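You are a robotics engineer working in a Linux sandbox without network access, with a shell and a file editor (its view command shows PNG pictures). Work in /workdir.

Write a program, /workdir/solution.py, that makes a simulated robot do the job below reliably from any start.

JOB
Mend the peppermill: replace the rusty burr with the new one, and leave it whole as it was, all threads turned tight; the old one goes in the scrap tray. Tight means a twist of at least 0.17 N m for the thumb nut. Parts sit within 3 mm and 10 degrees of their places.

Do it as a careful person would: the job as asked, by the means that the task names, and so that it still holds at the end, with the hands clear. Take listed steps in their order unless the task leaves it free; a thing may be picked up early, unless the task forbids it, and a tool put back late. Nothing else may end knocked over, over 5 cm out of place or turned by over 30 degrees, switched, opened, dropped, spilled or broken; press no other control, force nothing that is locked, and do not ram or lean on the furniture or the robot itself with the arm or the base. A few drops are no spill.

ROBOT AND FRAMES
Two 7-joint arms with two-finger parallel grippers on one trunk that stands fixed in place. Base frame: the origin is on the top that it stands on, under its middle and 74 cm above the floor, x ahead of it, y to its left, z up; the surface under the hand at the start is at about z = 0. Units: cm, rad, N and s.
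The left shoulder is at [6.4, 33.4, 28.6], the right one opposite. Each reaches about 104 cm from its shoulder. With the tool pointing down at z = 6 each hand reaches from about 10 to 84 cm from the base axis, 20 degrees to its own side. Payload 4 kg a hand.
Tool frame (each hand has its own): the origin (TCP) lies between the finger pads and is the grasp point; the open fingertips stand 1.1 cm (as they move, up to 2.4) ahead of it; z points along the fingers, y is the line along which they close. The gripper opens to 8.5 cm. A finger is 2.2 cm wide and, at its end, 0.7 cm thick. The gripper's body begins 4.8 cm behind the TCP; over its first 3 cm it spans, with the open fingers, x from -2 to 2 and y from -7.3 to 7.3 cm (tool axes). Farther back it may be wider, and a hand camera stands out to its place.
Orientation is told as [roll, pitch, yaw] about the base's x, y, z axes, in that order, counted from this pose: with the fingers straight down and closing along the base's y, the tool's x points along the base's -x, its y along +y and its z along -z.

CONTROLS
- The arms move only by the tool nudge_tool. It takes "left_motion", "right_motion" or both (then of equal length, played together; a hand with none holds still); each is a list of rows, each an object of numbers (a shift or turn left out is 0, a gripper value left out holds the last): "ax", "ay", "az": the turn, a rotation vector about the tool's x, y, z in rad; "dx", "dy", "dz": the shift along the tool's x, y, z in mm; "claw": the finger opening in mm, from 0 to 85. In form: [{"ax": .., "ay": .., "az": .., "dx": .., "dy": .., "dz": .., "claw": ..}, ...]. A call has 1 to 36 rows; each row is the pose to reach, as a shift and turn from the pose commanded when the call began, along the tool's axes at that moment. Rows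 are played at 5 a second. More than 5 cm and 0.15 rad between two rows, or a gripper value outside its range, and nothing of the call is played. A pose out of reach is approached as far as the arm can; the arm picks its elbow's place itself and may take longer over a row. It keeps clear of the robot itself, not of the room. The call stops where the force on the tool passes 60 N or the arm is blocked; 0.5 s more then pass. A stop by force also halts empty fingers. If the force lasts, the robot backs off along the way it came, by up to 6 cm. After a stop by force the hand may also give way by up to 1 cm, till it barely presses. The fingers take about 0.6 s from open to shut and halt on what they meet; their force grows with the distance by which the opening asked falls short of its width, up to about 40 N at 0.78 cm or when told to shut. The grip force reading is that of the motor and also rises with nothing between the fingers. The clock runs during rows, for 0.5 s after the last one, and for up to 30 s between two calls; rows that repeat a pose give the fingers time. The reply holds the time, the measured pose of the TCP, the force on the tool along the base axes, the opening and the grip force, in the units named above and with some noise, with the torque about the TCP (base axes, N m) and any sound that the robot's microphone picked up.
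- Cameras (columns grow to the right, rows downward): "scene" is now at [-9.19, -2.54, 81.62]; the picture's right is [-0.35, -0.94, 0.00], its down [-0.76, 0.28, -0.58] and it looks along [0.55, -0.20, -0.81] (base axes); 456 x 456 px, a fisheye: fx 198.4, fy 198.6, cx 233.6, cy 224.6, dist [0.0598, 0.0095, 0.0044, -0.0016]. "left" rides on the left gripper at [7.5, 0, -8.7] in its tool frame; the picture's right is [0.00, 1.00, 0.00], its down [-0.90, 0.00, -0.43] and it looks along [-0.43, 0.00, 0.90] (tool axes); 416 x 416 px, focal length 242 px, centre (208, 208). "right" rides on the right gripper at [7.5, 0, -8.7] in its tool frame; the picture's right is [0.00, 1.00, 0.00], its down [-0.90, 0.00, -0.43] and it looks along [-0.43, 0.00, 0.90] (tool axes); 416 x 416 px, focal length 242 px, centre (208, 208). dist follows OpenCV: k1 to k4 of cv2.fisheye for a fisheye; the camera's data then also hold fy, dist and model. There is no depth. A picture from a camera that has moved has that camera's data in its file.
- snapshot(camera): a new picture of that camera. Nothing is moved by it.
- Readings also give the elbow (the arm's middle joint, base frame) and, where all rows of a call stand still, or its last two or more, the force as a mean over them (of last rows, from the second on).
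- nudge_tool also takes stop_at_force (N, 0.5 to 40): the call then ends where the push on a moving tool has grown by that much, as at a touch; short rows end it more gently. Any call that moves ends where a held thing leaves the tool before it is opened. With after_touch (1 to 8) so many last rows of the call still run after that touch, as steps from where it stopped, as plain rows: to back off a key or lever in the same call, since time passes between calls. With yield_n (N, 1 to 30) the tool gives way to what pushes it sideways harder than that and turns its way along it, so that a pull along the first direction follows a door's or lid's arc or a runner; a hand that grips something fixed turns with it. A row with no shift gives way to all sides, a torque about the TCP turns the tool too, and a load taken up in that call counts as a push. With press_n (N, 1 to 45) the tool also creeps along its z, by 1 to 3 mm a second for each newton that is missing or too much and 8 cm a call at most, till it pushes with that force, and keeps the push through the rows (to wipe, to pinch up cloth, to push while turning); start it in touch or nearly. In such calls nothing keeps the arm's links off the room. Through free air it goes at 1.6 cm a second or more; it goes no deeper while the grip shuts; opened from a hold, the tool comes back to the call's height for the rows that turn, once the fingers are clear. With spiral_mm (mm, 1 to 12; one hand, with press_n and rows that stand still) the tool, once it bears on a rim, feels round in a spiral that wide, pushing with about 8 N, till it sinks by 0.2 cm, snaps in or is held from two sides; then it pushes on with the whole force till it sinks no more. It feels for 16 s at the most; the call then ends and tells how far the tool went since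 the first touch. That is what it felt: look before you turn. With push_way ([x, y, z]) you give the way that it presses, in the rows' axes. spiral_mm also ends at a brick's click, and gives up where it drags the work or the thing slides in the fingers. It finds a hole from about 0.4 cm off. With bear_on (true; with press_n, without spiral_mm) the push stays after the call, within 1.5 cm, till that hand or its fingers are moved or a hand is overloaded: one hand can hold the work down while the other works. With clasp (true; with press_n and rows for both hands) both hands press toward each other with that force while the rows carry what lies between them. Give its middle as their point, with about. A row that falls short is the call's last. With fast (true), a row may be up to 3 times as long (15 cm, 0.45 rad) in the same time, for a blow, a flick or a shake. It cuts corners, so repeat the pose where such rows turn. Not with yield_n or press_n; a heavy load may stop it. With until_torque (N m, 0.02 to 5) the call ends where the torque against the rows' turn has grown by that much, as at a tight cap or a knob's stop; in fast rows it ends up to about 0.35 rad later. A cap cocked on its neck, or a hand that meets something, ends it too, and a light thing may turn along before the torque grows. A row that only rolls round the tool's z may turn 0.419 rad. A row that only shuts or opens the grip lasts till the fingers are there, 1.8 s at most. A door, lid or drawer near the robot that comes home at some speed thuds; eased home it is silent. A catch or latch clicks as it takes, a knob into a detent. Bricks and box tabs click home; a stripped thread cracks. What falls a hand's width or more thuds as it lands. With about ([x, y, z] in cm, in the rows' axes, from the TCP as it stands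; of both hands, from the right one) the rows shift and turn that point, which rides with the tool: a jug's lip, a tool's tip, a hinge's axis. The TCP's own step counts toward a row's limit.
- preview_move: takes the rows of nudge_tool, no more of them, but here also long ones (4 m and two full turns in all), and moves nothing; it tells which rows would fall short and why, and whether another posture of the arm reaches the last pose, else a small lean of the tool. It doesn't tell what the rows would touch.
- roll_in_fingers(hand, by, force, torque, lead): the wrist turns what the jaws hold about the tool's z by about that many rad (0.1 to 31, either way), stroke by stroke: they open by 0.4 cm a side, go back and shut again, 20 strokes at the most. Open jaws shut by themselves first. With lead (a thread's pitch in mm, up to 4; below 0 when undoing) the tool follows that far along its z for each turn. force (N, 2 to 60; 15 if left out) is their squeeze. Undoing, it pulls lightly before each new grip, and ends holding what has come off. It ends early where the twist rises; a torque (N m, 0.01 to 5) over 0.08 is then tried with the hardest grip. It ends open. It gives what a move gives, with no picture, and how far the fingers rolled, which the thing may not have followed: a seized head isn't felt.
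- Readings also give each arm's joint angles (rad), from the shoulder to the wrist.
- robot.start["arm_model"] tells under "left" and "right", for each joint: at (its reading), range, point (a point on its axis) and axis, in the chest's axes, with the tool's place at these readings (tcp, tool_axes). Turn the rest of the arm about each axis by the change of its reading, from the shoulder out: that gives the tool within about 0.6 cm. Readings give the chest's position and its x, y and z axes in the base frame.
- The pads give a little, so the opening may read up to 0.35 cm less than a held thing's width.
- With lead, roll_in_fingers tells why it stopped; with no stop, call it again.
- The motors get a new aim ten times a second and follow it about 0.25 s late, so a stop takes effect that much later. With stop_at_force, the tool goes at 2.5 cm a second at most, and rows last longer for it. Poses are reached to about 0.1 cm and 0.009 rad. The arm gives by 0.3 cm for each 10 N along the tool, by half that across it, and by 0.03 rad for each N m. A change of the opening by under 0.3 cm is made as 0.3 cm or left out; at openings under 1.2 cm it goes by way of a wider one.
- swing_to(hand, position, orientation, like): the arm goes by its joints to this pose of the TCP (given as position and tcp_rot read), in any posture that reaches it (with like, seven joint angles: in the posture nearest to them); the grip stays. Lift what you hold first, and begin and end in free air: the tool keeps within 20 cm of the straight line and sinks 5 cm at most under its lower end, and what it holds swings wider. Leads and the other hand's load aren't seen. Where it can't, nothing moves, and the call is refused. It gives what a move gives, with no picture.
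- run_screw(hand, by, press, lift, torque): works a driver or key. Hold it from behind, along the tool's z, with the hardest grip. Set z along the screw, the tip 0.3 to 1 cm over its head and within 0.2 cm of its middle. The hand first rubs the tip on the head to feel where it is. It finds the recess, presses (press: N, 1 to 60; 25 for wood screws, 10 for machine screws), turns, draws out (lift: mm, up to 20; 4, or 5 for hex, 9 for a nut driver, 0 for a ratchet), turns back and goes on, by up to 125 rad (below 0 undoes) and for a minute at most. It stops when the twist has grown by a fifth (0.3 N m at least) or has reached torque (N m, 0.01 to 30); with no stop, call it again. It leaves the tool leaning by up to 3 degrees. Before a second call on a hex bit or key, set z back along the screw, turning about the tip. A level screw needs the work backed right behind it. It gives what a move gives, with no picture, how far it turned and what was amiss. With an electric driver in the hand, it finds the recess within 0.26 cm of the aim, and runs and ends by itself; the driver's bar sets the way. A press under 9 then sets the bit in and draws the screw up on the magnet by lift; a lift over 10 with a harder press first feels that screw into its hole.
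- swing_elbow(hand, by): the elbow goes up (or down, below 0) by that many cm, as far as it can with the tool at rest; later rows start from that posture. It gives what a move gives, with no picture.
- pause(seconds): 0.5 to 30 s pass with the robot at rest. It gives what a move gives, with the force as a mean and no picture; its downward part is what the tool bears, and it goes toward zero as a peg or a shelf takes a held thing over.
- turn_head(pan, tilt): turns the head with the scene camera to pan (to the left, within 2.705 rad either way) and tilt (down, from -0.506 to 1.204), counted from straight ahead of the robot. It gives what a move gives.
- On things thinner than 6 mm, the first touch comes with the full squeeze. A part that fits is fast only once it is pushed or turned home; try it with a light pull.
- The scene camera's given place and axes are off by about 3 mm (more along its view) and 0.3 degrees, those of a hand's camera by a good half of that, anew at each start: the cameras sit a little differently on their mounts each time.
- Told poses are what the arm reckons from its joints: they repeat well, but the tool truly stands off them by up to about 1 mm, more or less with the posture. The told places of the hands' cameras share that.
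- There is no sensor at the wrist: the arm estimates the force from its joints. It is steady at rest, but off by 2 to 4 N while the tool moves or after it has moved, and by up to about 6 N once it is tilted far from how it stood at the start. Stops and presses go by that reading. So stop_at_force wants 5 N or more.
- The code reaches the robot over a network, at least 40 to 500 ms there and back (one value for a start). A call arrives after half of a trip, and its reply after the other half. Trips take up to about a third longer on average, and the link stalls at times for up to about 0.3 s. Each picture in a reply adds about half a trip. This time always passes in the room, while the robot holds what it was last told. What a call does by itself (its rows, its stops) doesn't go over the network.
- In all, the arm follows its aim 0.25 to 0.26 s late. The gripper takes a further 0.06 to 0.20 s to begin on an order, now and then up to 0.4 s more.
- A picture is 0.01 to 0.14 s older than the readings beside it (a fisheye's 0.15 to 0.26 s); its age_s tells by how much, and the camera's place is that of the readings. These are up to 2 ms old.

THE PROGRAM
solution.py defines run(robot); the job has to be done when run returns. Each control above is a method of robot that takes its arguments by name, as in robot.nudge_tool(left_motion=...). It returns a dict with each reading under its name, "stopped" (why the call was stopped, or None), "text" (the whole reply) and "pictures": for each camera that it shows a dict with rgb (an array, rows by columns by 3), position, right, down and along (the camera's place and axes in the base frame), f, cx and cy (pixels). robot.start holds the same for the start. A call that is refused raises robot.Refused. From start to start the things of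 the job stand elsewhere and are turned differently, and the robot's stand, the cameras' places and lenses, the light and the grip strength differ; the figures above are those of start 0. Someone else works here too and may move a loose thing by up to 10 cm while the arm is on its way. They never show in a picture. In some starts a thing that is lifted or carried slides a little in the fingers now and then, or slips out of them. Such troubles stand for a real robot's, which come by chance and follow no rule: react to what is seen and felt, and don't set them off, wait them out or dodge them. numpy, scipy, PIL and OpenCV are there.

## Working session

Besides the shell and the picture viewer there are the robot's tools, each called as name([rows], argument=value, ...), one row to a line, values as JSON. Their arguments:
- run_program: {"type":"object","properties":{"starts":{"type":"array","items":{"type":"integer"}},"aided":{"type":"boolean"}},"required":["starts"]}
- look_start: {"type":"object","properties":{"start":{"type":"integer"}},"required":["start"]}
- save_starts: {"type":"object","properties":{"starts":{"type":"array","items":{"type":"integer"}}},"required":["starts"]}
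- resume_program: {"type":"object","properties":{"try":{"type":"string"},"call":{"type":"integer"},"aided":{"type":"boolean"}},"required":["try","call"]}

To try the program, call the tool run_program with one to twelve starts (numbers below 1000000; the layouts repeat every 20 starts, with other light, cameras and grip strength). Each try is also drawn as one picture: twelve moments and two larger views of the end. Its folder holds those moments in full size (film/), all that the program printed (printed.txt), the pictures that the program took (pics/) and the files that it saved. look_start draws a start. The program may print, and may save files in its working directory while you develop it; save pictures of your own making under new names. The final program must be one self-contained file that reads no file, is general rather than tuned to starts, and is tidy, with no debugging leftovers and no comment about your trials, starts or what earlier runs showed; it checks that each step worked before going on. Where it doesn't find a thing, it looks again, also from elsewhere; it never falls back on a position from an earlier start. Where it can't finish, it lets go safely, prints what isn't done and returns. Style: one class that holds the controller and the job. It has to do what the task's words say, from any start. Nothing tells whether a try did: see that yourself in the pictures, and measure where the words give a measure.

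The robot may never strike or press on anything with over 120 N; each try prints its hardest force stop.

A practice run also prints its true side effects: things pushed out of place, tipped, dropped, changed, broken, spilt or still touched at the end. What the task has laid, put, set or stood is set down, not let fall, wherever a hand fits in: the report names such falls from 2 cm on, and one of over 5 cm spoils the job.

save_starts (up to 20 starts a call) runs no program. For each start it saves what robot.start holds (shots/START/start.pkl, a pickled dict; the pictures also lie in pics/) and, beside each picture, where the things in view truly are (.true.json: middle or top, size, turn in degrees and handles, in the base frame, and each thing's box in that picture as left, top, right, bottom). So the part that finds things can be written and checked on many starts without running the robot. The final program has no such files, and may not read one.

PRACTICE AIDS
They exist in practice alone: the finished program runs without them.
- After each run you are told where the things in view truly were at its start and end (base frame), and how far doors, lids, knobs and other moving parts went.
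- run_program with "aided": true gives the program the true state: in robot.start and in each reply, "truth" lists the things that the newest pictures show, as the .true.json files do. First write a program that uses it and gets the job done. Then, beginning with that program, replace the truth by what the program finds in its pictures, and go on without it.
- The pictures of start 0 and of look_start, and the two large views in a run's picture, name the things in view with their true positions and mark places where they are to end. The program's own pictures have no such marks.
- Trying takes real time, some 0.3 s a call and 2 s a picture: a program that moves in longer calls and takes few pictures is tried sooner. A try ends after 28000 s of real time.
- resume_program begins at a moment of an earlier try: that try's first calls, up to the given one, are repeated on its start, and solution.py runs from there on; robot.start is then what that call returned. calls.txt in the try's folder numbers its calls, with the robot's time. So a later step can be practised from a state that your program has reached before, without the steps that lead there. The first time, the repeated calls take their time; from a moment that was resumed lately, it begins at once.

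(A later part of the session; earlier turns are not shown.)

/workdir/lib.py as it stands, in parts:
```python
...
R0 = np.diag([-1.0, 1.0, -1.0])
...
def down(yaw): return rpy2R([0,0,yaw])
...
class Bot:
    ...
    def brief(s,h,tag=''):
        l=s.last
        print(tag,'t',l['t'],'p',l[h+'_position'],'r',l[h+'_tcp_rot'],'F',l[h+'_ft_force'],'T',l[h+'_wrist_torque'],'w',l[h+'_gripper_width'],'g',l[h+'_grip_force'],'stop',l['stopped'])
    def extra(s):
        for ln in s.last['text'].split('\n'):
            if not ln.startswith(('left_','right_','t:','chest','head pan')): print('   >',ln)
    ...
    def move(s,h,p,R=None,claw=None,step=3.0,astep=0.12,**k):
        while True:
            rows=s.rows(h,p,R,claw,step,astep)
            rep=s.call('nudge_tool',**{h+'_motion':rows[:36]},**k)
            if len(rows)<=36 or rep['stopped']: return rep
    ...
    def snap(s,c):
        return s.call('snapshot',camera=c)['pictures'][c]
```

run_program(starts=[0], aided=true)

```text
start 0: the program ran to its end; ended at 16 s after 10 calls; force stops 0; side effects: none; picture: runs/002_start0/film.png
truly, at the start (base frame, cm): new burr middle [63.1, -22.2, 1.4], turned 57.0 degrees; mill barrel middle [50.0, -21.0, 12.0], turned 0.0 degrees; domed cover middle [50.0, -21.0, 16.9], turned 0.0 degrees; mill crank middle [53.7, -21.0, 20.4], turned 0.0 degrees; thumb nut middle [50.0, -21.0, 20.8], turned 0.0 degrees; mill scrap top [82.2, -15.2, 0.4], turned 19.0 degrees; leaflet middle [30.4, 6.5, 13.3], turned -8.0 degrees
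truly, at the end (base frame, cm): new burr middle [63.1, -22.2, 1.4], turned 57.0 degrees; mill barrel middle [50.0, -21.0, 12.0], turned 0.0 degrees; domed cover middle [50.0, -21.0, 16.9], turned 0.0 degrees; mill crank middle [53.7, -21.0, 20.4], turned 0.0 degrees; thumb nut middle [50.0, -21.0, 20.8], turned 0.0 degrees; mill scrap top [82.2, -15.2, 0.4], turned 19.0 degrees; leaflet middle [30.4, 6.5, 13.3], turned -8.0 degrees; pepper mill base middle [50.0, -21.0, 10.3], turned 0.0 degrees; leaflet middle [76.0, 4.1, 13.3], turned 180.0 degrees
truly, parts that move: white pizza box right front ear turns from 90 (shut) to 0 (open) degrees: -0 at the start, -0 to -0 on the way, -0 at the end; white pizza box right side turns from 90 (shut) to 0 (open) degrees: 0 at the start, 0 to 0 on the way, 0 at the end; white pizza box right back ear turns from 90 (shut) to 0 (open) degrees: 0 at the start, 0 to 0 on the way, 0 at the end
swing t 6.9 p [27.73, -18.34, 25.45] r [0.028, 1.445, -1.637] F [-2.1, -2.5, -3.8] T [0.62, -0.46, -0.25] w 8.51 g 0.1 stop None
dict_keys(['stopped', 'text', 'taken', 'truth', 'pictures']) dict_keys(['right'])
refused it found no way there; nothing moved
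swing t 11.5 p [29.31, -10.4, 21.43] r [-0.023, 1.44, -1.635] F [-1.2, -2.3, -4.9] T [0.58, -0.42, -0.11] w 8.51 g 0.1 stop None
dict_keys(['stopped', 'text', 'taken', 'truth', 'pictures']) dict_keys(['right'])
swing t 13.7 p [39.34, -10.56, 23.49] r [0.007, 1.304, -1.609] F [-1.3, -2.2, -2.5] T [0.39, -0.5, -0.11] w 8.51 g 0.0 stop None
dict_keys(['stopped', 'text', 'taken', 'truth', 'pictures']) dict_keys(['right'])
refused it found no way there; nothing moved
refused it found no way there; nothing moved
t: 15.7
left_position: [37.56, 1.68, 46.75]
left_tcp_rot: [0.0, 0.0, 0.0]
left_ft_force: [0.3, 0.2, 0.3]
left_wrist_torque: [-0.01, 0.04, 0.0]
left_gripper_width: 8.51
left_grip_force: 0.0
left_joint angles: [0.81, 0.353, 0.054, 0.908, -0.019, 1.883, 2.379]
left_elbow: [16.41, 22.78, 68.11]
right_position: [39.28, -10.59, 28.53]
right_tcp_rot: [0.009, 1.302, -1.609]
right_ft_force: [-2.0, -0.9, -3.9]
right_wrist_torque: [0.61, -0.41, -0.33]
right_gripper_width: 8.51
right_grip_force: 0.0
right_joint angles: [-1.059, 1.168, -1.475, 2.206, -0.311, 0.424, 1.731]
right_elbow: [23.78, -67.1, 45.69]
right joints allow a turn about the tool's z of: [5.76, -2.967]
chest position: [-0.0, 0.0, 28.58]
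chest axes: [[1.0, 0.0, 0.0], [0.0, 1.0, 0.0], [0.0, 0.0, 1.0]]
head pan, tilt: [-0.356, 0.949] dict_keys([])
```

```bash
cd /workdir; ls -R runs/002_start0 | head -50; cat runs/002_start0/calls.txt; cat > mont.py <<'EOF'
import sys
from PIL import Image, ImageDraw
# usage: mont.py out scale cols files...
out=sys.argv[1]; sc=float(sys.argv[2]); cols=int(sys.argv[3]); fs=sys.argv[4:]
ims=[Image.open(f).convert('RGB') for f in fs]
ims=[i.resize((int(i.width*sc),int(i.height*sc)),Image.BICUBIC) for i in ims]
w=max(i.width for i in ims); h=max(i.height for i in ims)
rows=(len(ims)+cols-1)//cols
M=Image.new('RGB',(w*cols,h*rows))
for k,(i,f) in enumerate(zip(ims,fs)):
    ImageDraw.Draw(i).text((3,3),f.replace('runs/','').replace('pics/','')[-40:],fill=(0,255,255))
    M.paste(i,((k%cols)*w,(k//cols)*h))
M.save(out)
EOF
python3 mont.py v/a.png 2 2 $(ls runs/002_start0/pics/*right.png | tail -3)
```

```text
runs/002_start0:
calls.txt
film
film.png
pics
printed.txt
solution.py

runs/002_start0/film:
00_0s.png
01_0s.png
02_7s.png
03_7s.png
04_7s.png
05_7s.png
06_14s.png
07_14s.png
08_14s.png
09_14s.png
10_16s.png
11_16s.png

runs/002_start0/pics:
000_left.json
000_left.png
000_right.json
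000_right.png
000_scene.json
000_scene.png
003_right.json
003_right.png
006_right.json
006_right.png
009_right.json
009_right.png
1 6.9 s swing_to
2 7.1 s snapshot
3 11.5 s swing_to
4 11.8 s snapshot
5 13.7 s swing_to
6 13.9 s snapshot
7 15.7 s nudge_tool
```

View /workdir/v/a.png

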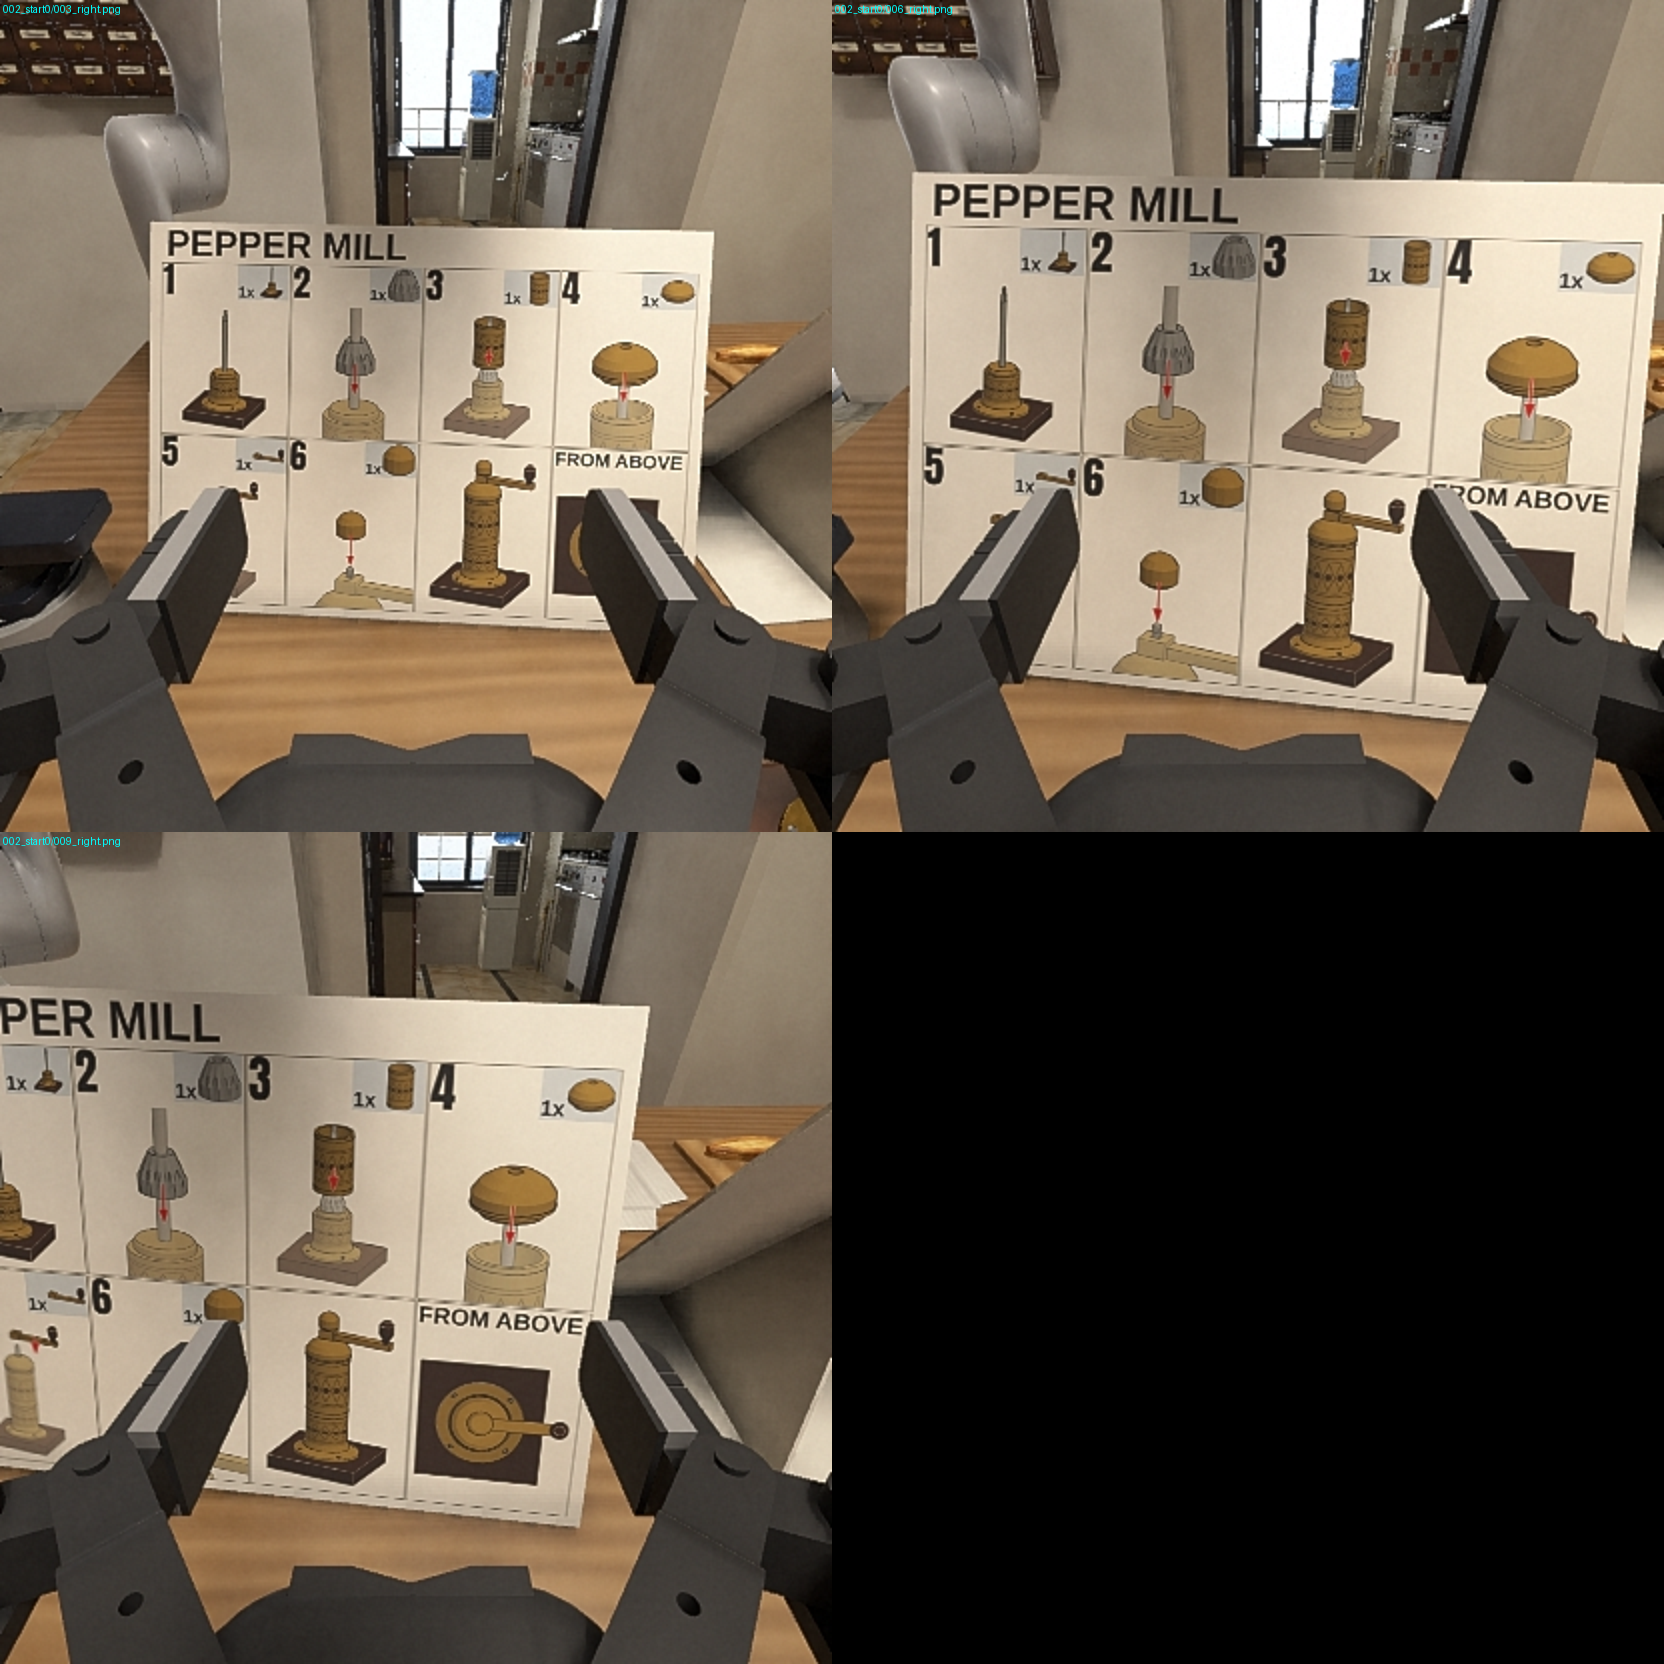

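```bash
cd /workdir; cat > ex1.py <<'EOF'
def tilt(yaw,t):
    # camera side up for t>0; tool points toward yaw
    return Rot.from_euler('z',yaw).as_matrix()@Rot.from_euler('y',-t).as_matrix()@R0
def run(robot):
    b=Bot(robot); h='right'
    M=np.array([50,-21,0.])
    def go(p,R,snap=True):
        b.move(h,p,R); b.brief(h); b.extra()
        if snap: b.snap(h)
    go(M+[0,0,30],down(0))
    go(M+[0,0,24],down(0))
    go(M+[0,0,26],down(1.57))
    go(M+[0,-6,22],tilt(1.57,0.6))
    go(M+[0,-6,19],tilt(1.57,1.2))
    go(M+[0,-9,12],tilt(1.57,1.2))
    go(M+[0,-9,30],tilt(1.57,0.5),False)
    go([63.1,-22.2,30],down(1.57),False)
    go([66,-22.2,8],down(1.57))
    go([63.1,-22.2,4],down(1.57))
    go([66,-22.2,20],down(1.57),False)
    go([82.2,-15.2,10],down(1.57))
EOF
cat lib.py ex1.py > solution.py
```

```text
(no output)
```

run_program(starts=[0], aided=true)

```text
start 0: the program ran to its end; ended at 20 s after 21 calls; force stops 0; side effects: none; picture: runs/003_start0/film.png
truly, at the start (base frame, cm): new burr middle [63.1, -22.2, 1.4], turned 57.0 degrees; mill barrel middle [50.0, -21.0, 12.0], turned 0.0 degrees; domed cover middle [50.0, -21.0, 16.9], turned 0.0 degrees; mill crank middle [53.7, -21.0, 20.4], turned 0.0 degrees; thumb nut middle [50.0, -21.0, 20.8], turned 0.0 degrees; mill scrap top [82.2, -15.2, 0.4], turned 19.0 degrees; leaflet middle [30.4, 6.5, 13.3], turned -8.0 degrees
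truly, at the end (base frame, cm): new burr middle [63.1, -22.2, 1.4], turned 57.0 degrees; mill barrel middle [50.0, -21.0, 12.0], turned 0.0 degrees; domed cover middle [50.0, -21.0, 16.9], turned 0.0 degrees; mill crank middle [53.7, -21.0, 20.4], turned 0.0 degrees; thumb nut middle [50.0, -21.0, 20.8], turned 0.0 degrees; mill scrap top [82.2, -15.2, 0.4], turned 19.0 degrees; pepper mill base middle [50.0, -21.0, 10.3], turned 0.0 degrees; leaflet middle [30.4, 6.5, 13.3], turned -8.0 degrees; scrap tray middle [82.2, -15.2, 1.1], turned 19.0 degrees; leaflet middle [76.0, 4.1, 13.3], turned 180.0 degrees
short by 0.8 cm and 0.105 rad)
   > right joints allow a turn about the tool's z of: [6.283, 0.0]
 t 12.1 p [49.52, -21.97, 24.16] r [0.018, -0.19, 1.276] F [-0.7, 0.4, -0.8] T [0.12, -0.24, 0.1] w 8.51 g 0.1 stop None
   > right hand out of reach, approached as far as the arm can: row 1 (row 1: joint 6, 7 at its end (1 is at the shoulder); short by 0.8 cm and 0.052 rad)
   > right joints allow a turn about the tool's z of: [6.283, 0.0]
 t 13.5 p [49.51, -22.07, 24.2] r [0.019, -0.19, 1.276] F [-1.0, 0.3, -0.9] T [0.13, -0.33, -0.01] w 8.51 g 0.2 stop None
   > right hand out of reach, approached as far as the arm can: row 1 (row 1: joint 6, 7 at its end (1 is at the shoulder); short by 2.4 cm and 0.105 rad)
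   > right joints allow a turn about the tool's z of: [6.283, 0.0]
 t 14.4 p [49.51, -22.06, 24.19] r [0.019, -0.19, 1.276] F [-1.0, 0.3, -0.9] T [0.14, -0.33, -0.01] w 8.51 g 0.1 stop None
   > right hand out of reach, approached as far as the arm can: row 1 (row 1: joint 6, 7 at its end (1 is at the shoulder); short by 2.9 cm and 0.07 rad)
   > right joints allow a turn about the tool's z of: [6.283, 0.0]
 t 15.4 p [49.55, -21.92, 24.05] r [0.019, -0.19, 1.276] F [-0.7, 0.9, -0.1] T [0.0, -0.28, 0.06] w 8.51 g 0.2 stop None
   > right hand out of reach, approached as far as the arm can: row 1 (row 1: joint 6, 7 at its end (1 is at the shoulder); short by 2.7 cm and 0.035 rad)
   > right joints allow a turn about the tool's z of: [6.283, 0.0]
 t 16.7 p [49.65, -21.98, 23.73] r [0.011, -0.189, 1.278] F [-0.1, -0.6, 0.8] T [0.22, 0.0, 0.06] w 8.51 g 0.1 stop None
   > right hand out of reach, approached as far as the arm can: row 1 (row 1: joint 6, 7 at its end (1 is at the shoulder); short by 2.4 cm and 0.035 rad)
   > right joints allow a turn about the tool's z of: [6.283, 0.0]
 t 18.1 p [49.67, -21.88, 23.76] r [0.011, -0.189, 1.278] F [0.5, 0.1, 0.7] T [0.14, 0.1, 0.11] w 8.51 g 0.0 stop None
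   > right hand out of reach, approached as far as the arm can: row 1 (row 1: joint 6, 7 at its end (1 is at the shoulder); short by 2.7 cm and 0.052 rad)
   > right joints allow a turn about the tool's z of: [6.283, 0.0]
 t 19.0 p [49.79, -21.81, 23.66] r [0.011, -0.189, 1.278] F [-0.7, 0.4, 1.2] T [0.07, -0.14, 0.09] w 8.51 g 0.0 stop None
   > right hand out of reach, approached as far as the arm can: row 1 (row 1: joint 6, 7 at its end (1 is at the shoulder); short by 2.8 cm and 0.035 rad)
   > right joints allow a turn about the tool's z of: [6.283, 0.0]
```

```bash
cd /workdir; head -12 runs/003_start0/printed.txt; python3 mont.py v/a.png 2 2 $(ls runs/003_start0/pics/*right.png | tail -n +2 | head -4)
```

```text
 t 2.8 p [50.1, -20.95, 29.98] r [-0.002, 0.003, -0.002] F [-1.4, -1.0, -1.3] T [0.28, -0.29, 0.12] w 8.51 g 0.0 stop None
   > right joints allow a turn about the tool's z of: [5.76, -1.047]
 t 4.3 p [49.9, -20.99, 23.99] r [0.002, -0.002, 0.004] F [-1.4, -1.1, 1.4] T [0.24, -0.35, 0.36] w 8.51 g 0.1 stop None
   > right joints allow a turn about the tool's z of: [5.76, -1.222]
 t 7.9 p [49.98, -21.02, 25.61] r [0.0, -0.002, 1.236] F [-0.7, -0.2, -0.4] T [0.14, -0.04, 0.12] w 8.51 g 0.0 stop None
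   > right hand out of reach, approached as far as the arm can: row 12 (row 12: joint 6, 7 at its end (1 is at the shoulder); short by 0.2 cm and 0.105 rad)
   > right joints allow a turn about the tool's z of: [6.283, 0.0]
 t 9.2 p [49.8, -21.22, 25.45] r [-0.002, -0.026, 1.244] F [0.6, -0.1, -0.3] T [0.09, 0.08, 0.12] w 8.51 g 0.0 stop None
   > right hand out of reach, approached as far as the arm can: row 1 (row 1: joint 6, 7 at its end (1 is at the shoulder); short by 0.9 cm and 0.087 rad)
   > right joints allow a turn about the tool's z of: [6.283, 0.0]
 t 10.8 p [49.67, -21.65, 24.77] r [0.009, -0.135, 1.267] F [0.2, -0.9, -0.7] T [0.38, -0.04, 0.2] w 8.51 g 0.1 stop None
   > right hand out of reach, approached as far as the arm can: row 2 (row 2: joint 6, 7 at its end (1 is at the shoulder); short by 0.8 cm and 0.105 rad)
```

View /workdir/v/a.png

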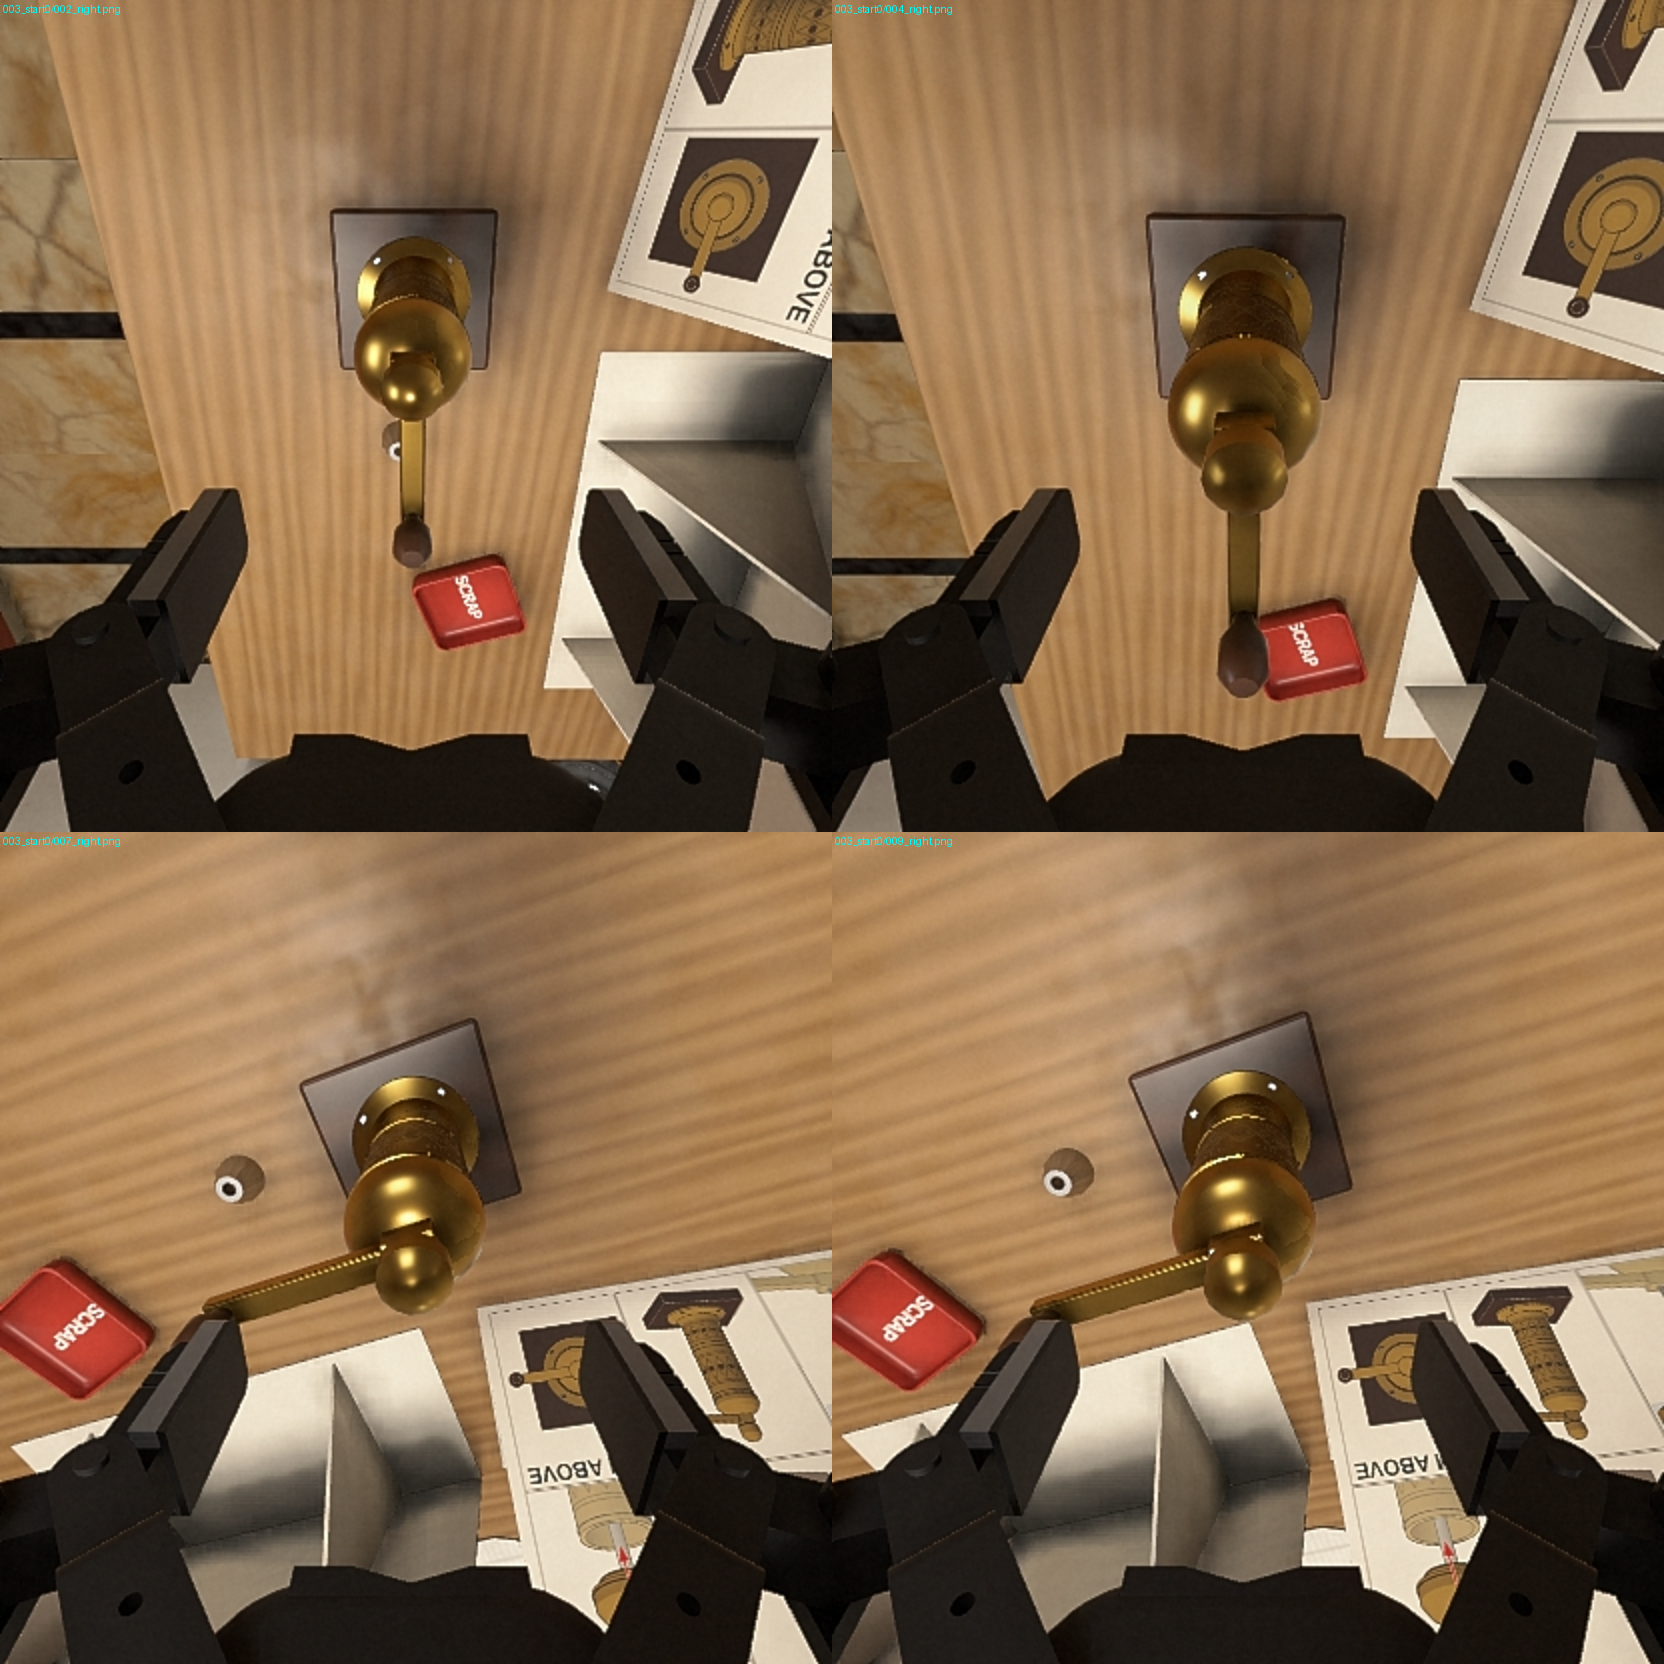

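View /workdir/runs/003_start0/film.png

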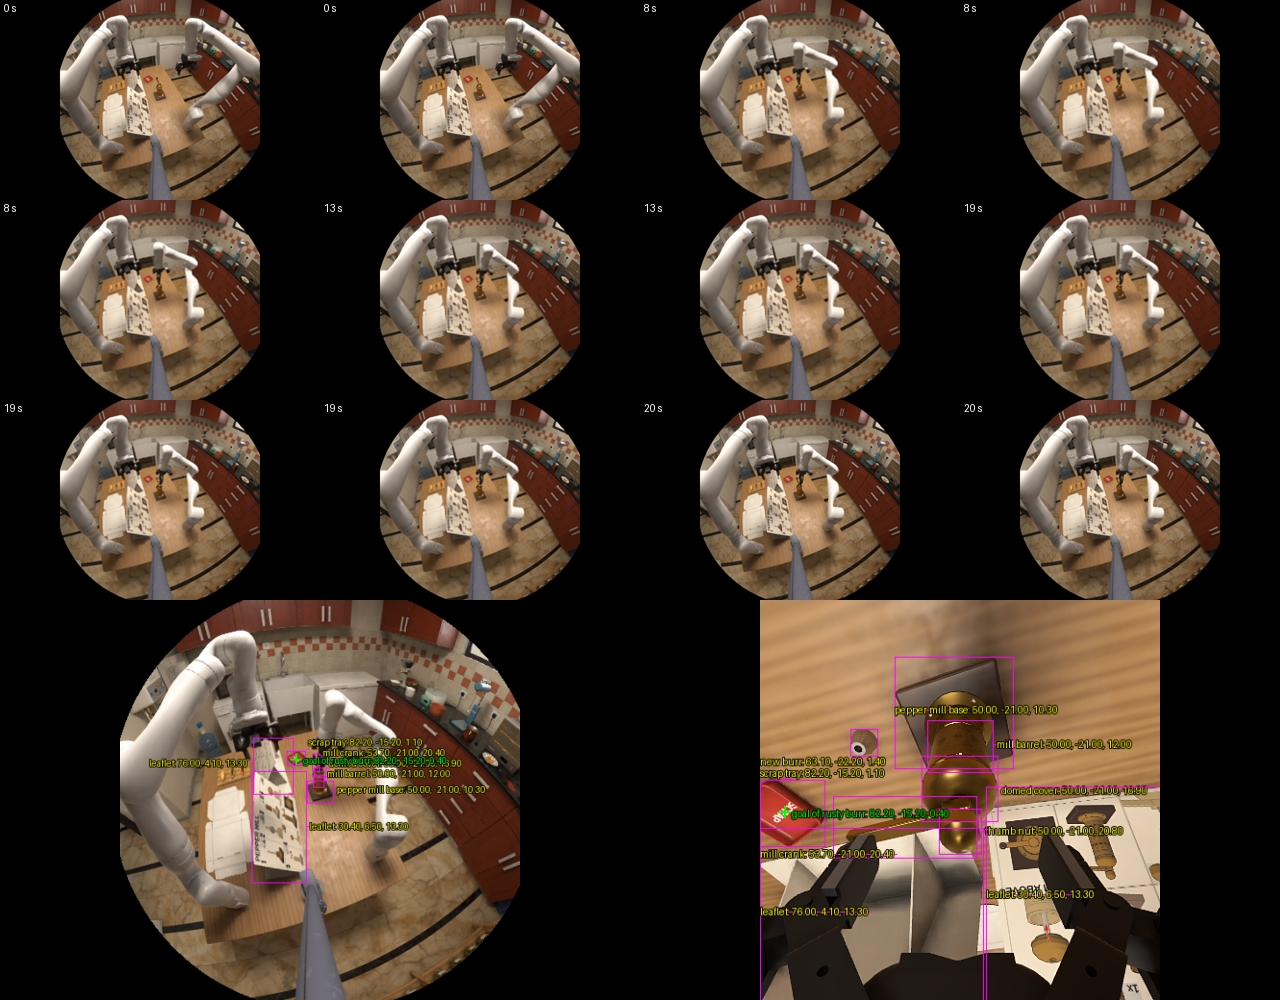

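```bash
cd /workdir; cat > lib.py <<'EOF'
import numpy as np, cv2, math, pickle, json
from scipy.spatial.transform import Rotation as Rot
R0 = np.diag([-1.0, 1.0, -1.0])
CAM_P = np.array([7.5, 0, -8.7])
CAM_R = np.array([[0,1,0],[-0.903,0,-0.43],[-0.43,0,0.903]]).T
def rpy2R(r): return Rot.from_euler('xyz', r).as_matrix() @ R0
def R2rpy(R): return Rot.from_matrix(R @ R0.T).as_euler('xyz')
def down(yaw): return rpy2R([0,0,yaw])
def tilt(yaw,t):
    # t>0: tool points toward yaw, camera below;  t<0: tool points away from yaw, camera above
    return Rot.from_euler('z',yaw).as_matrix()@Rot.from_euler('y',-t).as_matrix()@R0
def look_pose(eye, target, up=(0,0,1)):
    a = np.array(target,float)-eye; a/=np.linalg.norm(a)
    r = np.cross(a, up); r/=np.linalg.norm(r)
    d = np.cross(a, r)
    R = np.array([r,d,a]).T @ CAM_R.T
    R = Rot.from_matrix(R).as_matrix()
    return np.array(eye,float) - R@CAM_P, R
class Bot:
    def __init__(s, robot):
        s.r = robot; s.last = robot.start; s.n=0; s.cmd={}
        if 'left_position' not in s.last: s.last=robot.pause(seconds=0.5)
        for h in ('left','right'): s.sync(h)
    def sync(s,h): s.cmd[h]=(s.pos(h),s.rot(h))
    def pos(s,h): return np.array(s.last[h+'_position'],float)
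    def rot(s,h): return rpy2R(s.last[h+'_tcp_rot'])
    def call(s, name, **k):
        rep = getattr(s.r,name)(**k)
        if 'left_position' in rep: s.last = rep
        return rep
    def brief(s,h,tag=''):
        l=s.last
        print(tag,'t',l['t'],'p',l[h+'_position'],'r',l[h+'_tcp_rot'],'F',l[h+'_ft_force'],'T',l[h+'_wrist_torque'],'w',l[h+'_gripper_width'],'g',l[h+'_grip_force'],'stop',l['stopped'] or '')
        s.extra()
    def extra(s):
        for ln in s.last['text'].split('\n'):
            if not ln.startswith(('left_','right_','t:','chest','head pan')) and 'joints allow' not in ln: print('   >',ln)
    def rows(s,h,p,R,claw=None,step=3.0,astep=0.12):
        p0,Rc=s.cmd[h]
        d=Rc.T@(np.array(p,float)-p0); w=Rot.from_matrix(Rc.T@R).as_rotvec()
        n=max(1,int(math.ceil(max(np.linalg.norm(d)/step,np.linalg.norm(w)/astep))))
        n=min(n,36)
        rows=[]
        for i in range(1,n+1):
            f=i/n
            r=dict(dx=d[0]*f*10,dy=d[1]*f*10,dz=d[2]*f*10,ax=w[0]*f,ay=w[1]*f,az=w[2]*f)
            if claw is not None: r['claw']=claw
            rows.append({k:float(v) for k,v in r.items()})
        return rows
    def move(s,h,p,R=None,claw=None,step=3.0,astep=0.12,**k):
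        if R is None: R=s.cmd[h][1]
        rows=s.rows(h,p,R,claw,step,astep)
        rep=s.call('nudge_tool',**{h+'_motion':rows},**k)
        if rep['stopped'] or 'out of reach' in rep['text'] or 'press_n' in k: s.sync(h)
        else: s.cmd[h]=(np.array(p,float),R)
        return rep
    def by(s,h,d,**k): return s.move(h,s.cmd[h][0]+np.array(d,float),**k)
    def grip(s,h,claw,n=1):
        return s.call('nudge_tool',**{h+'_motion':[{'claw':claw}]*n})
    def swing(s,h,p,R,**k):
        rep=s.call('swing_to',hand=h,position=[float(x) for x in p],orientation=[float(x) for x in R2rpy(R)],**k)
        s.cmd[h]=(np.array(p,float),R)
        return rep
    def snap(s,c,names=()):
        rep=s.call('snapshot',camera=c)
        for t in rep.get('truth',[]) if isinstance(rep.get('truth',[]),list) else rep['truth'].get('things',[]):
            if any(n in t['name'] for n in names): print('    TRUE',t['name'],t.get('centre'),t.get('size'),t.get('yaw'),t.get('tilt'),t.get('foot_top_z'))
        return rep['pictures'][c]
EOF
cat > ex1.py <<'EOF'
def run(robot):
    b=Bot(robot); h='right'
    M=np.array([50,-21,0.])
    b.move(h,M+[0,0,30],down(-0.5),claw=40); b.brief(h)
    b.move(h,M+[0,0,22.3],stop_at_force=8); b.brief(h)
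    b.snap(h,['nut','base'])
    for i in range(3):
        b.call('roll_in_fingers',hand=h,by=-12.0,force=25,lead=-1.0); b.brief(h,'roll'); b.sync(h)
        b.snap(h,['nut','crank'])
        if b.last[h+'_gripper_width']<2.7: break
EOF
cat lib.py ex1.py > solution.py
```

```text
(no output)
```

run_program(starts=[0], aided=true)

```text
start 0: the program ran to its end; ended at 219 s after 9 calls; force stops 0; side effects: none; picture: runs/004_start0/film.png
truly, at the start (base frame, cm): new burr middle [63.1, -22.2, 1.4], turned 57.0 degrees; mill barrel middle [50.0, -21.0, 12.0], turned 0.0 degrees; domed cover middle [50.0, -21.0, 16.9], turned 0.0 degrees; mill crank middle [53.7, -21.0, 20.4], turned 0.0 degrees; thumb nut middle [50.0, -21.0, 20.8], turned 0.0 degrees; mill scrap top [82.2, -15.2, 0.4], turned 19.0 degrees; leaflet middle [30.4, 6.5, 13.3], turned -8.0 degrees
truly, at the end (base frame, cm): new burr middle [63.1, -22.2, 1.4], turned 57.0 degrees; mill barrel middle [50.0, -20.9, 12.0], turned 1.0 degrees; domed cover middle [50.0, -20.9, 16.9], turned 1.0 degrees; mill crank middle [53.9, -20.9, 20.1], turned 1.0 degrees; thumb nut middle [50.0, -20.9, 21.3], turned 74.0 degrees; mill scrap top [82.2, -15.2, 0.4], turned 19.0 degrees; pepper mill base middle [50.0, -20.9, 10.3], turned 1.0 degrees; leaflet middle [30.4, 6.5, 13.3], turned -8.0 degrees; leaflet middle [76.0, 4.1, 13.3], turned 180.0 degrees; scrap tray middle [82.2, -15.2, 1.1], turned 19.0 degrees
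 t 2.9 p [50.06, -20.98, 29.96] r [-0.003, 0.0, -0.501] F [-1.1, -1.3, -1.4] T [0.31, -0.23, 0.13] w 4.03 g 0.0 stop 
 t 6.7 p [50.01, -20.98, 22.31] r [-0.003, 0.0, -0.501] F [-0.2, 0.1, 0.6] T [0.18, -0.09, 0.2] w 4.03 g 0.0 stop 
    TRUE thumb nut [50.0, -21.0, 20.8] [2.5, 2.5, 2.2] 0.0 0 [19.7, 21.9]
    TRUE pepper mill base [50.0, -21.0, 10.3] [12.0, 12.0, 20.6] 0.0 0 [0.0, 20.6]
roll t 78.0 p [50.09, -21.01, 22.5] r [0.01, 0.0, -0.33] F [-0.4, 0.4, -0.7] T [0.02, -0.04, 0.03] w 3.6 g 0.0 stop 
   > fingers rolled: -8.552
   > strokes: 6
    TRUE mill crank [53.9, -20.9, 20.1] [9.3, 1.9, 3.7] 1.0 5 [17.8, 22.3]
    TRUE thumb nut [50.1, -20.9, 20.9] [2.5, 2.5, 2.2] 132.0 0 [19.8, 22.0]
roll t 148.7 p [50.05, -20.98, 22.64] r [0.002, 0.005, -0.908] F [-0.7, -0.4, -0.4] T [0.28, -0.22, 0.02] w 3.67 g 0.0 stop 
   > fingers rolled: -12.008
   > strokes: 5
    TRUE mill crank [53.9, -20.9, 20.1] [9.3, 1.9, 3.7] 1.0 5 [17.8, 22.3]
    TRUE thumb nut [50.1, -20.9, 21.1] [2.5, 2.5, 2.2] 104.0 0 [20.0, 22.2]
roll t 218.8 p [50.06, -21.02, 22.89] r [-0.003, 0.009, -1.471] F [0.3, 1.1, -0.4] T [-0.08, 0.0, 0.16] w 3.56 g 0.0 stop 
   > fingers rolled: -12.008
   > strokes: 6
    TRUE mill crank [53.9, -20.9, 20.1] [9.3, 1.9, 3.7] 1.0 5 [17.8, 22.3]
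    TRUE thumb nut [50.0, -20.9, 21.3] [2.5, 2.5, 2.2] 74.0 0 [20.2, 22.4]
```

```bash
cd /workdir; cat runs/004_start0/calls.txt; cat > ex1.py <<'EOF'
def run(robot):
    b=Bot(robot); h='right'
    M=np.array([50,-21,0.])
    for i in range(4):
        b.call('roll_in_fingers',hand=h,by=-12.0,force=25,lead=-1.0); b.brief(h,'roll'); b.sync(h)
        b.snap(h,['nut','crank'])
        if b.last[h+'_gripper_width']<2.7: break
    b.by(h,[0,0,3],step=0.5); b.brief(h)
    b.snap(h,['nut','crank','base'])
EOF
cat lib.py ex1.py > solution.py
```

```text
1 2.9 s nudge_tool
2 6.7 s nudge_tool
3 7.0 s snapshot
4 78.0 s roll_in_fingers
5 78.3 s snapshot
6 148.7 s roll_in_fingers
7 148.9 s snapshot
8 218.8 s roll_in_fingers
9 219.1 s snapshot
```

resume_program(try="004_start0", call=8, aided=true)

```text
start 0: the program ran to its end; ended at 246 s after 4 calls; force stops 0; side effects: mill nut is still touched; picture: runs/005_start0/film.png
truly, at the start (base frame, cm): new burr middle [63.1, -22.2, 1.4], turned 57.0 degrees; mill barrel middle [50.0, -21.0, 12.0], turned 0.0 degrees; domed cover middle [50.0, -21.0, 16.9], turned 0.0 degrees; mill crank middle [53.7, -21.0, 20.4], turned 0.0 degrees; thumb nut middle [50.0, -21.0, 20.8], turned 0.0 degrees; mill scrap top [82.2, -15.2, 0.4], turned 19.0 degrees; leaflet middle [30.4, 6.5, 13.3], turned -8.0 degrees
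truly, at the end (base frame, cm): new burr middle [63.1, -22.2, 1.4], turned 57.0 degrees; mill barrel middle [50.0, -20.9, 12.0], turned 1.0 degrees; domed cover middle [50.0, -20.9, 16.9], turned 1.0 degrees; mill crank middle [53.9, -20.9, 20.1], turned 1.0 degrees; thumb nut middle [50.0, -21.0, 24.9], turned 24.0 degrees; mill scrap top [82.2, -15.2, 0.4], turned 19.0 degrees; pepper mill base middle [50.0, -20.9, 10.3], turned 1.0 degrees; leaflet middle [30.4, 6.5, 13.3], turned -8.0 degrees; leaflet middle [76.0, 4.1, 13.3], turned 180.0 degrees; scrap tray middle [82.2, -15.2, 1.1], turned 19.0 degrees
roll t 243.6 p [49.99, -20.98, 23.46] r [0.009, 0.004, 0.794] F [-1.1, -0.8, -0.6] T [0.19, -0.33, 0.06] w 2.45 g 39.6 stop it has come off its thread and is still held
   > fingers rolled: -5.411
   > strokes: 3
   > stopped: it has come off its thread and is still held
    TRUE mill crank [53.9, -20.9, 20.1] [9.3, 1.9, 3.7] 1.0 5 [17.8, 22.3]
    TRUE thumb nut [50.0, -21.0, 21.9] [2.5, 2.5, 2.2] 24.0 0 [20.8, 23.0]
 t 245.9 p [50.05, -20.97, 26.49] r [0.007, 0.004, 0.794] F [-0.1, -0.8, -2.6] T [0.26, -0.21, 0.13] w 2.45 g 39.9 stop 
    TRUE mill crank [53.9, -20.9, 20.1] [9.3, 1.9, 3.7] 1.0 5 [17.8, 22.3]
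    TRUE thumb nut [50.0, -21.0, 24.9] [2.5, 2.5, 2.2] 24.0 0 [23.8, 26.0]
    TRUE pepper mill base [50.0, -20.9, 10.3] [12.0, 12.0, 20.6] 1.0 0 [0.0, 20.6]
```

```bash
cd /workdir; cat runs/005_start0/calls.txt; ls runs/005_start0/pics runs/004_start0/pics; python3 mont.py v/a.png 2 2 $(ls runs/004_start0/pics/*right.png | sed -n 2p) $(ls runs/005_start0/pics/*right.png | tail -1)
```

```text
1 2.9 s nudge_tool
2 6.7 s nudge_tool
3 7.0 s snapshot
4 78.0 s roll_in_fingers
5 78.3 s snapshot
6 148.7 s roll_in_fingers
7 148.9 s snapshot
8 218.8 s roll_in_fingers
9 243.6 s roll_in_fingers
10 243.8 s snapshot
11 245.9 s nudge_tool
12 246.2 s snapshot
runs/004_start0/pics:
000_left.json
000_left.png
000_right.json
000_right.png
000_scene.json
000_scene.png
004_right.json
004_right.png
007_right.json
007_right.png
010_right.json
010_right.png
013_right.json
013_right.png

runs/005_start0/pics:
016_right.json
016_right.png
018_right.json
018_right.png
```

View /workdir/v/a.png

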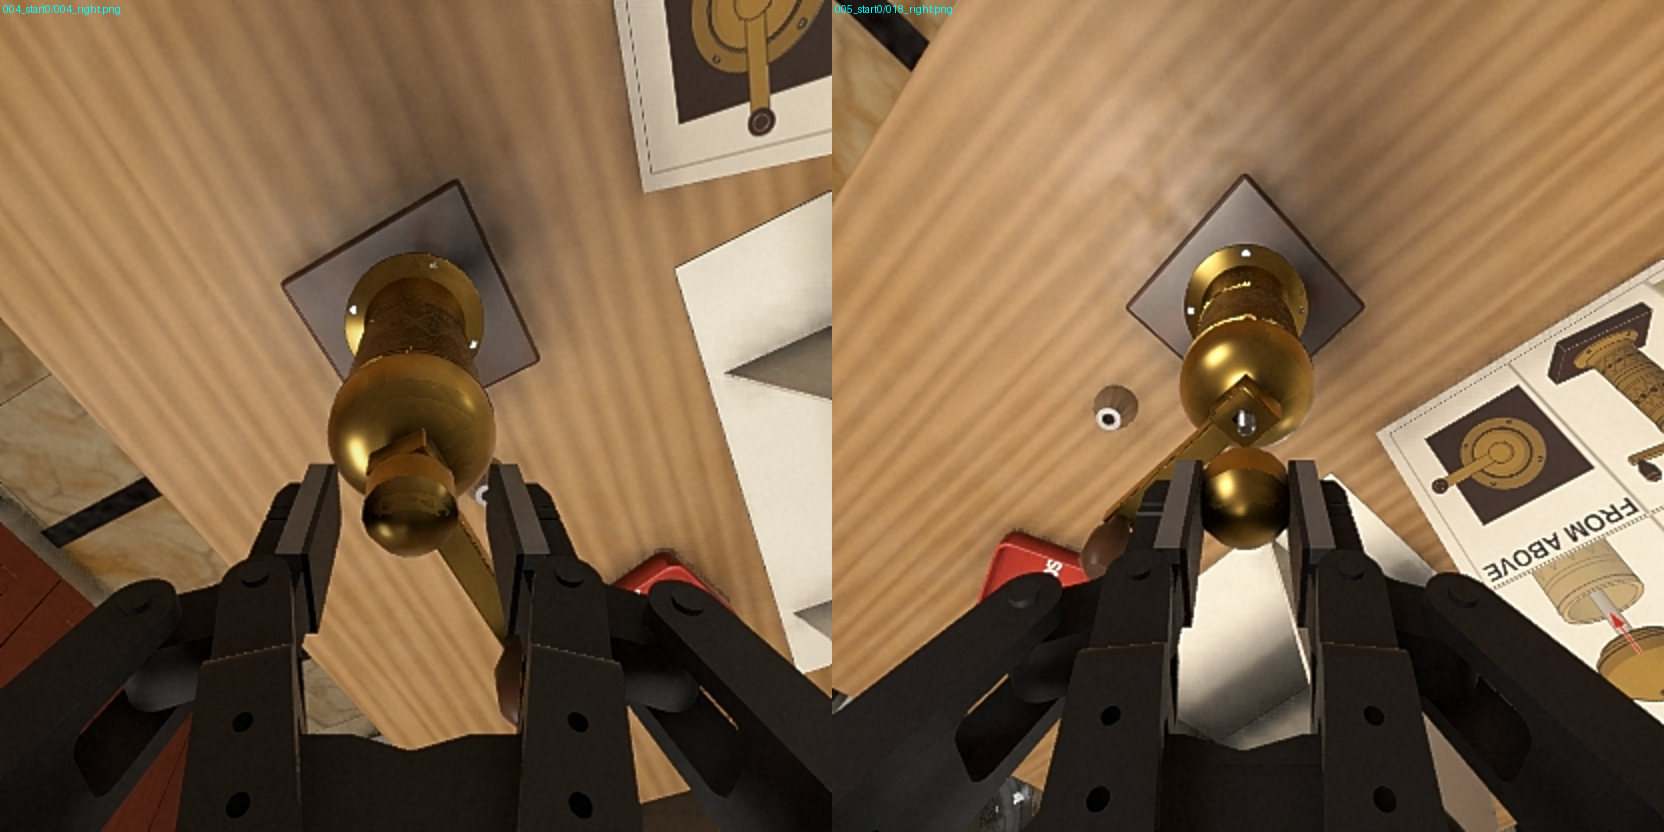

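```bash
cd /workdir; cat > ex1.py <<'EOF'
def run(robot):
    b=Bot(robot); h='right'
    M=np.array([50,-20.93,0.])
    def setdown(xy,z,yaw,op,names):
        b.move(h,[xy[0],xy[1],b.cmd[h][0][2]],down(yaw))
        b.move(h,[xy[0],xy[1],z+1.0])
        b.move(h,[xy[0],xy[1],z-0.8],stop_at_force=6,step=0.2); b.brief(h,'down')
        b.grip(h,op)
        b.by(h,[0,0,6]); b.snap(h,names)
        b.move(h,[xy[0],xy[1],28])
    b.by(h,[0,0,2])
    setdown((40,-34),2.65,0,45,['nut'])
    b.move(h,M+[0,0,27],down(0.017),claw=35); b.snap(h,['crank'])
    b.move(h,M+[0,0,21.1],stop_at_force=8); b.brief(h,'at crank')
    b.grip(h,0); b.brief(h,'grip'); b.snap(h,['crank'])
    for i in range(3):
        b.by(h,[0,0,1],step=0.25); b.brief(h,'lift')
    b.snap(h,['crank','base'])
    b.by(h,[0,0,4])
    setdown((50,-35),2.6,0,40,['crank'])
    b.move(h,M+[0,0,27],down(0),claw=75); b.snap(h,['cover'])
    b.move(h,M+[0,0,17.6],stop_at_force=8); b.brief(h,'at cover')
    b.grip(h,0); b.brief(h,'grip'); b.snap(h,['cover','barrel'])
    for i in range(3):
        b.by(h,[0,0,1],step=0.25); b.brief(h,'lift')
    b.by(h,[0,0,5]);b.snap(h,['cover','barrel','burr'])
    setdown((38,-22),2.3,0,75,['cover'])
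    b.move(h,M+[0,0,27],down(0),claw=75); b.snap(h,['barrel'])
    b.move(h,M+[0,0,16.5],stop_at_force=8); b.brief(h,'at barrel')
    b.grip(h,0); b.brief(h,'grip'); b.snap(h,['cover','barrel'])
    for i in range(3):
        b.by(h,[0,0,1],step=0.25); b.brief(h,'lift')
    b.by(h,[0,0,12],step=1);b.snap(h,['barrel','burr'])
    setdown((28,-27),8.5,0,75,['barrel'])
    b.move(h,M+[0,0,27],down(0),claw=75); b.snap(h,['burr','base'])
EOF
cat lib.py ex1.py > solution.py
```

```text
(no output)
```

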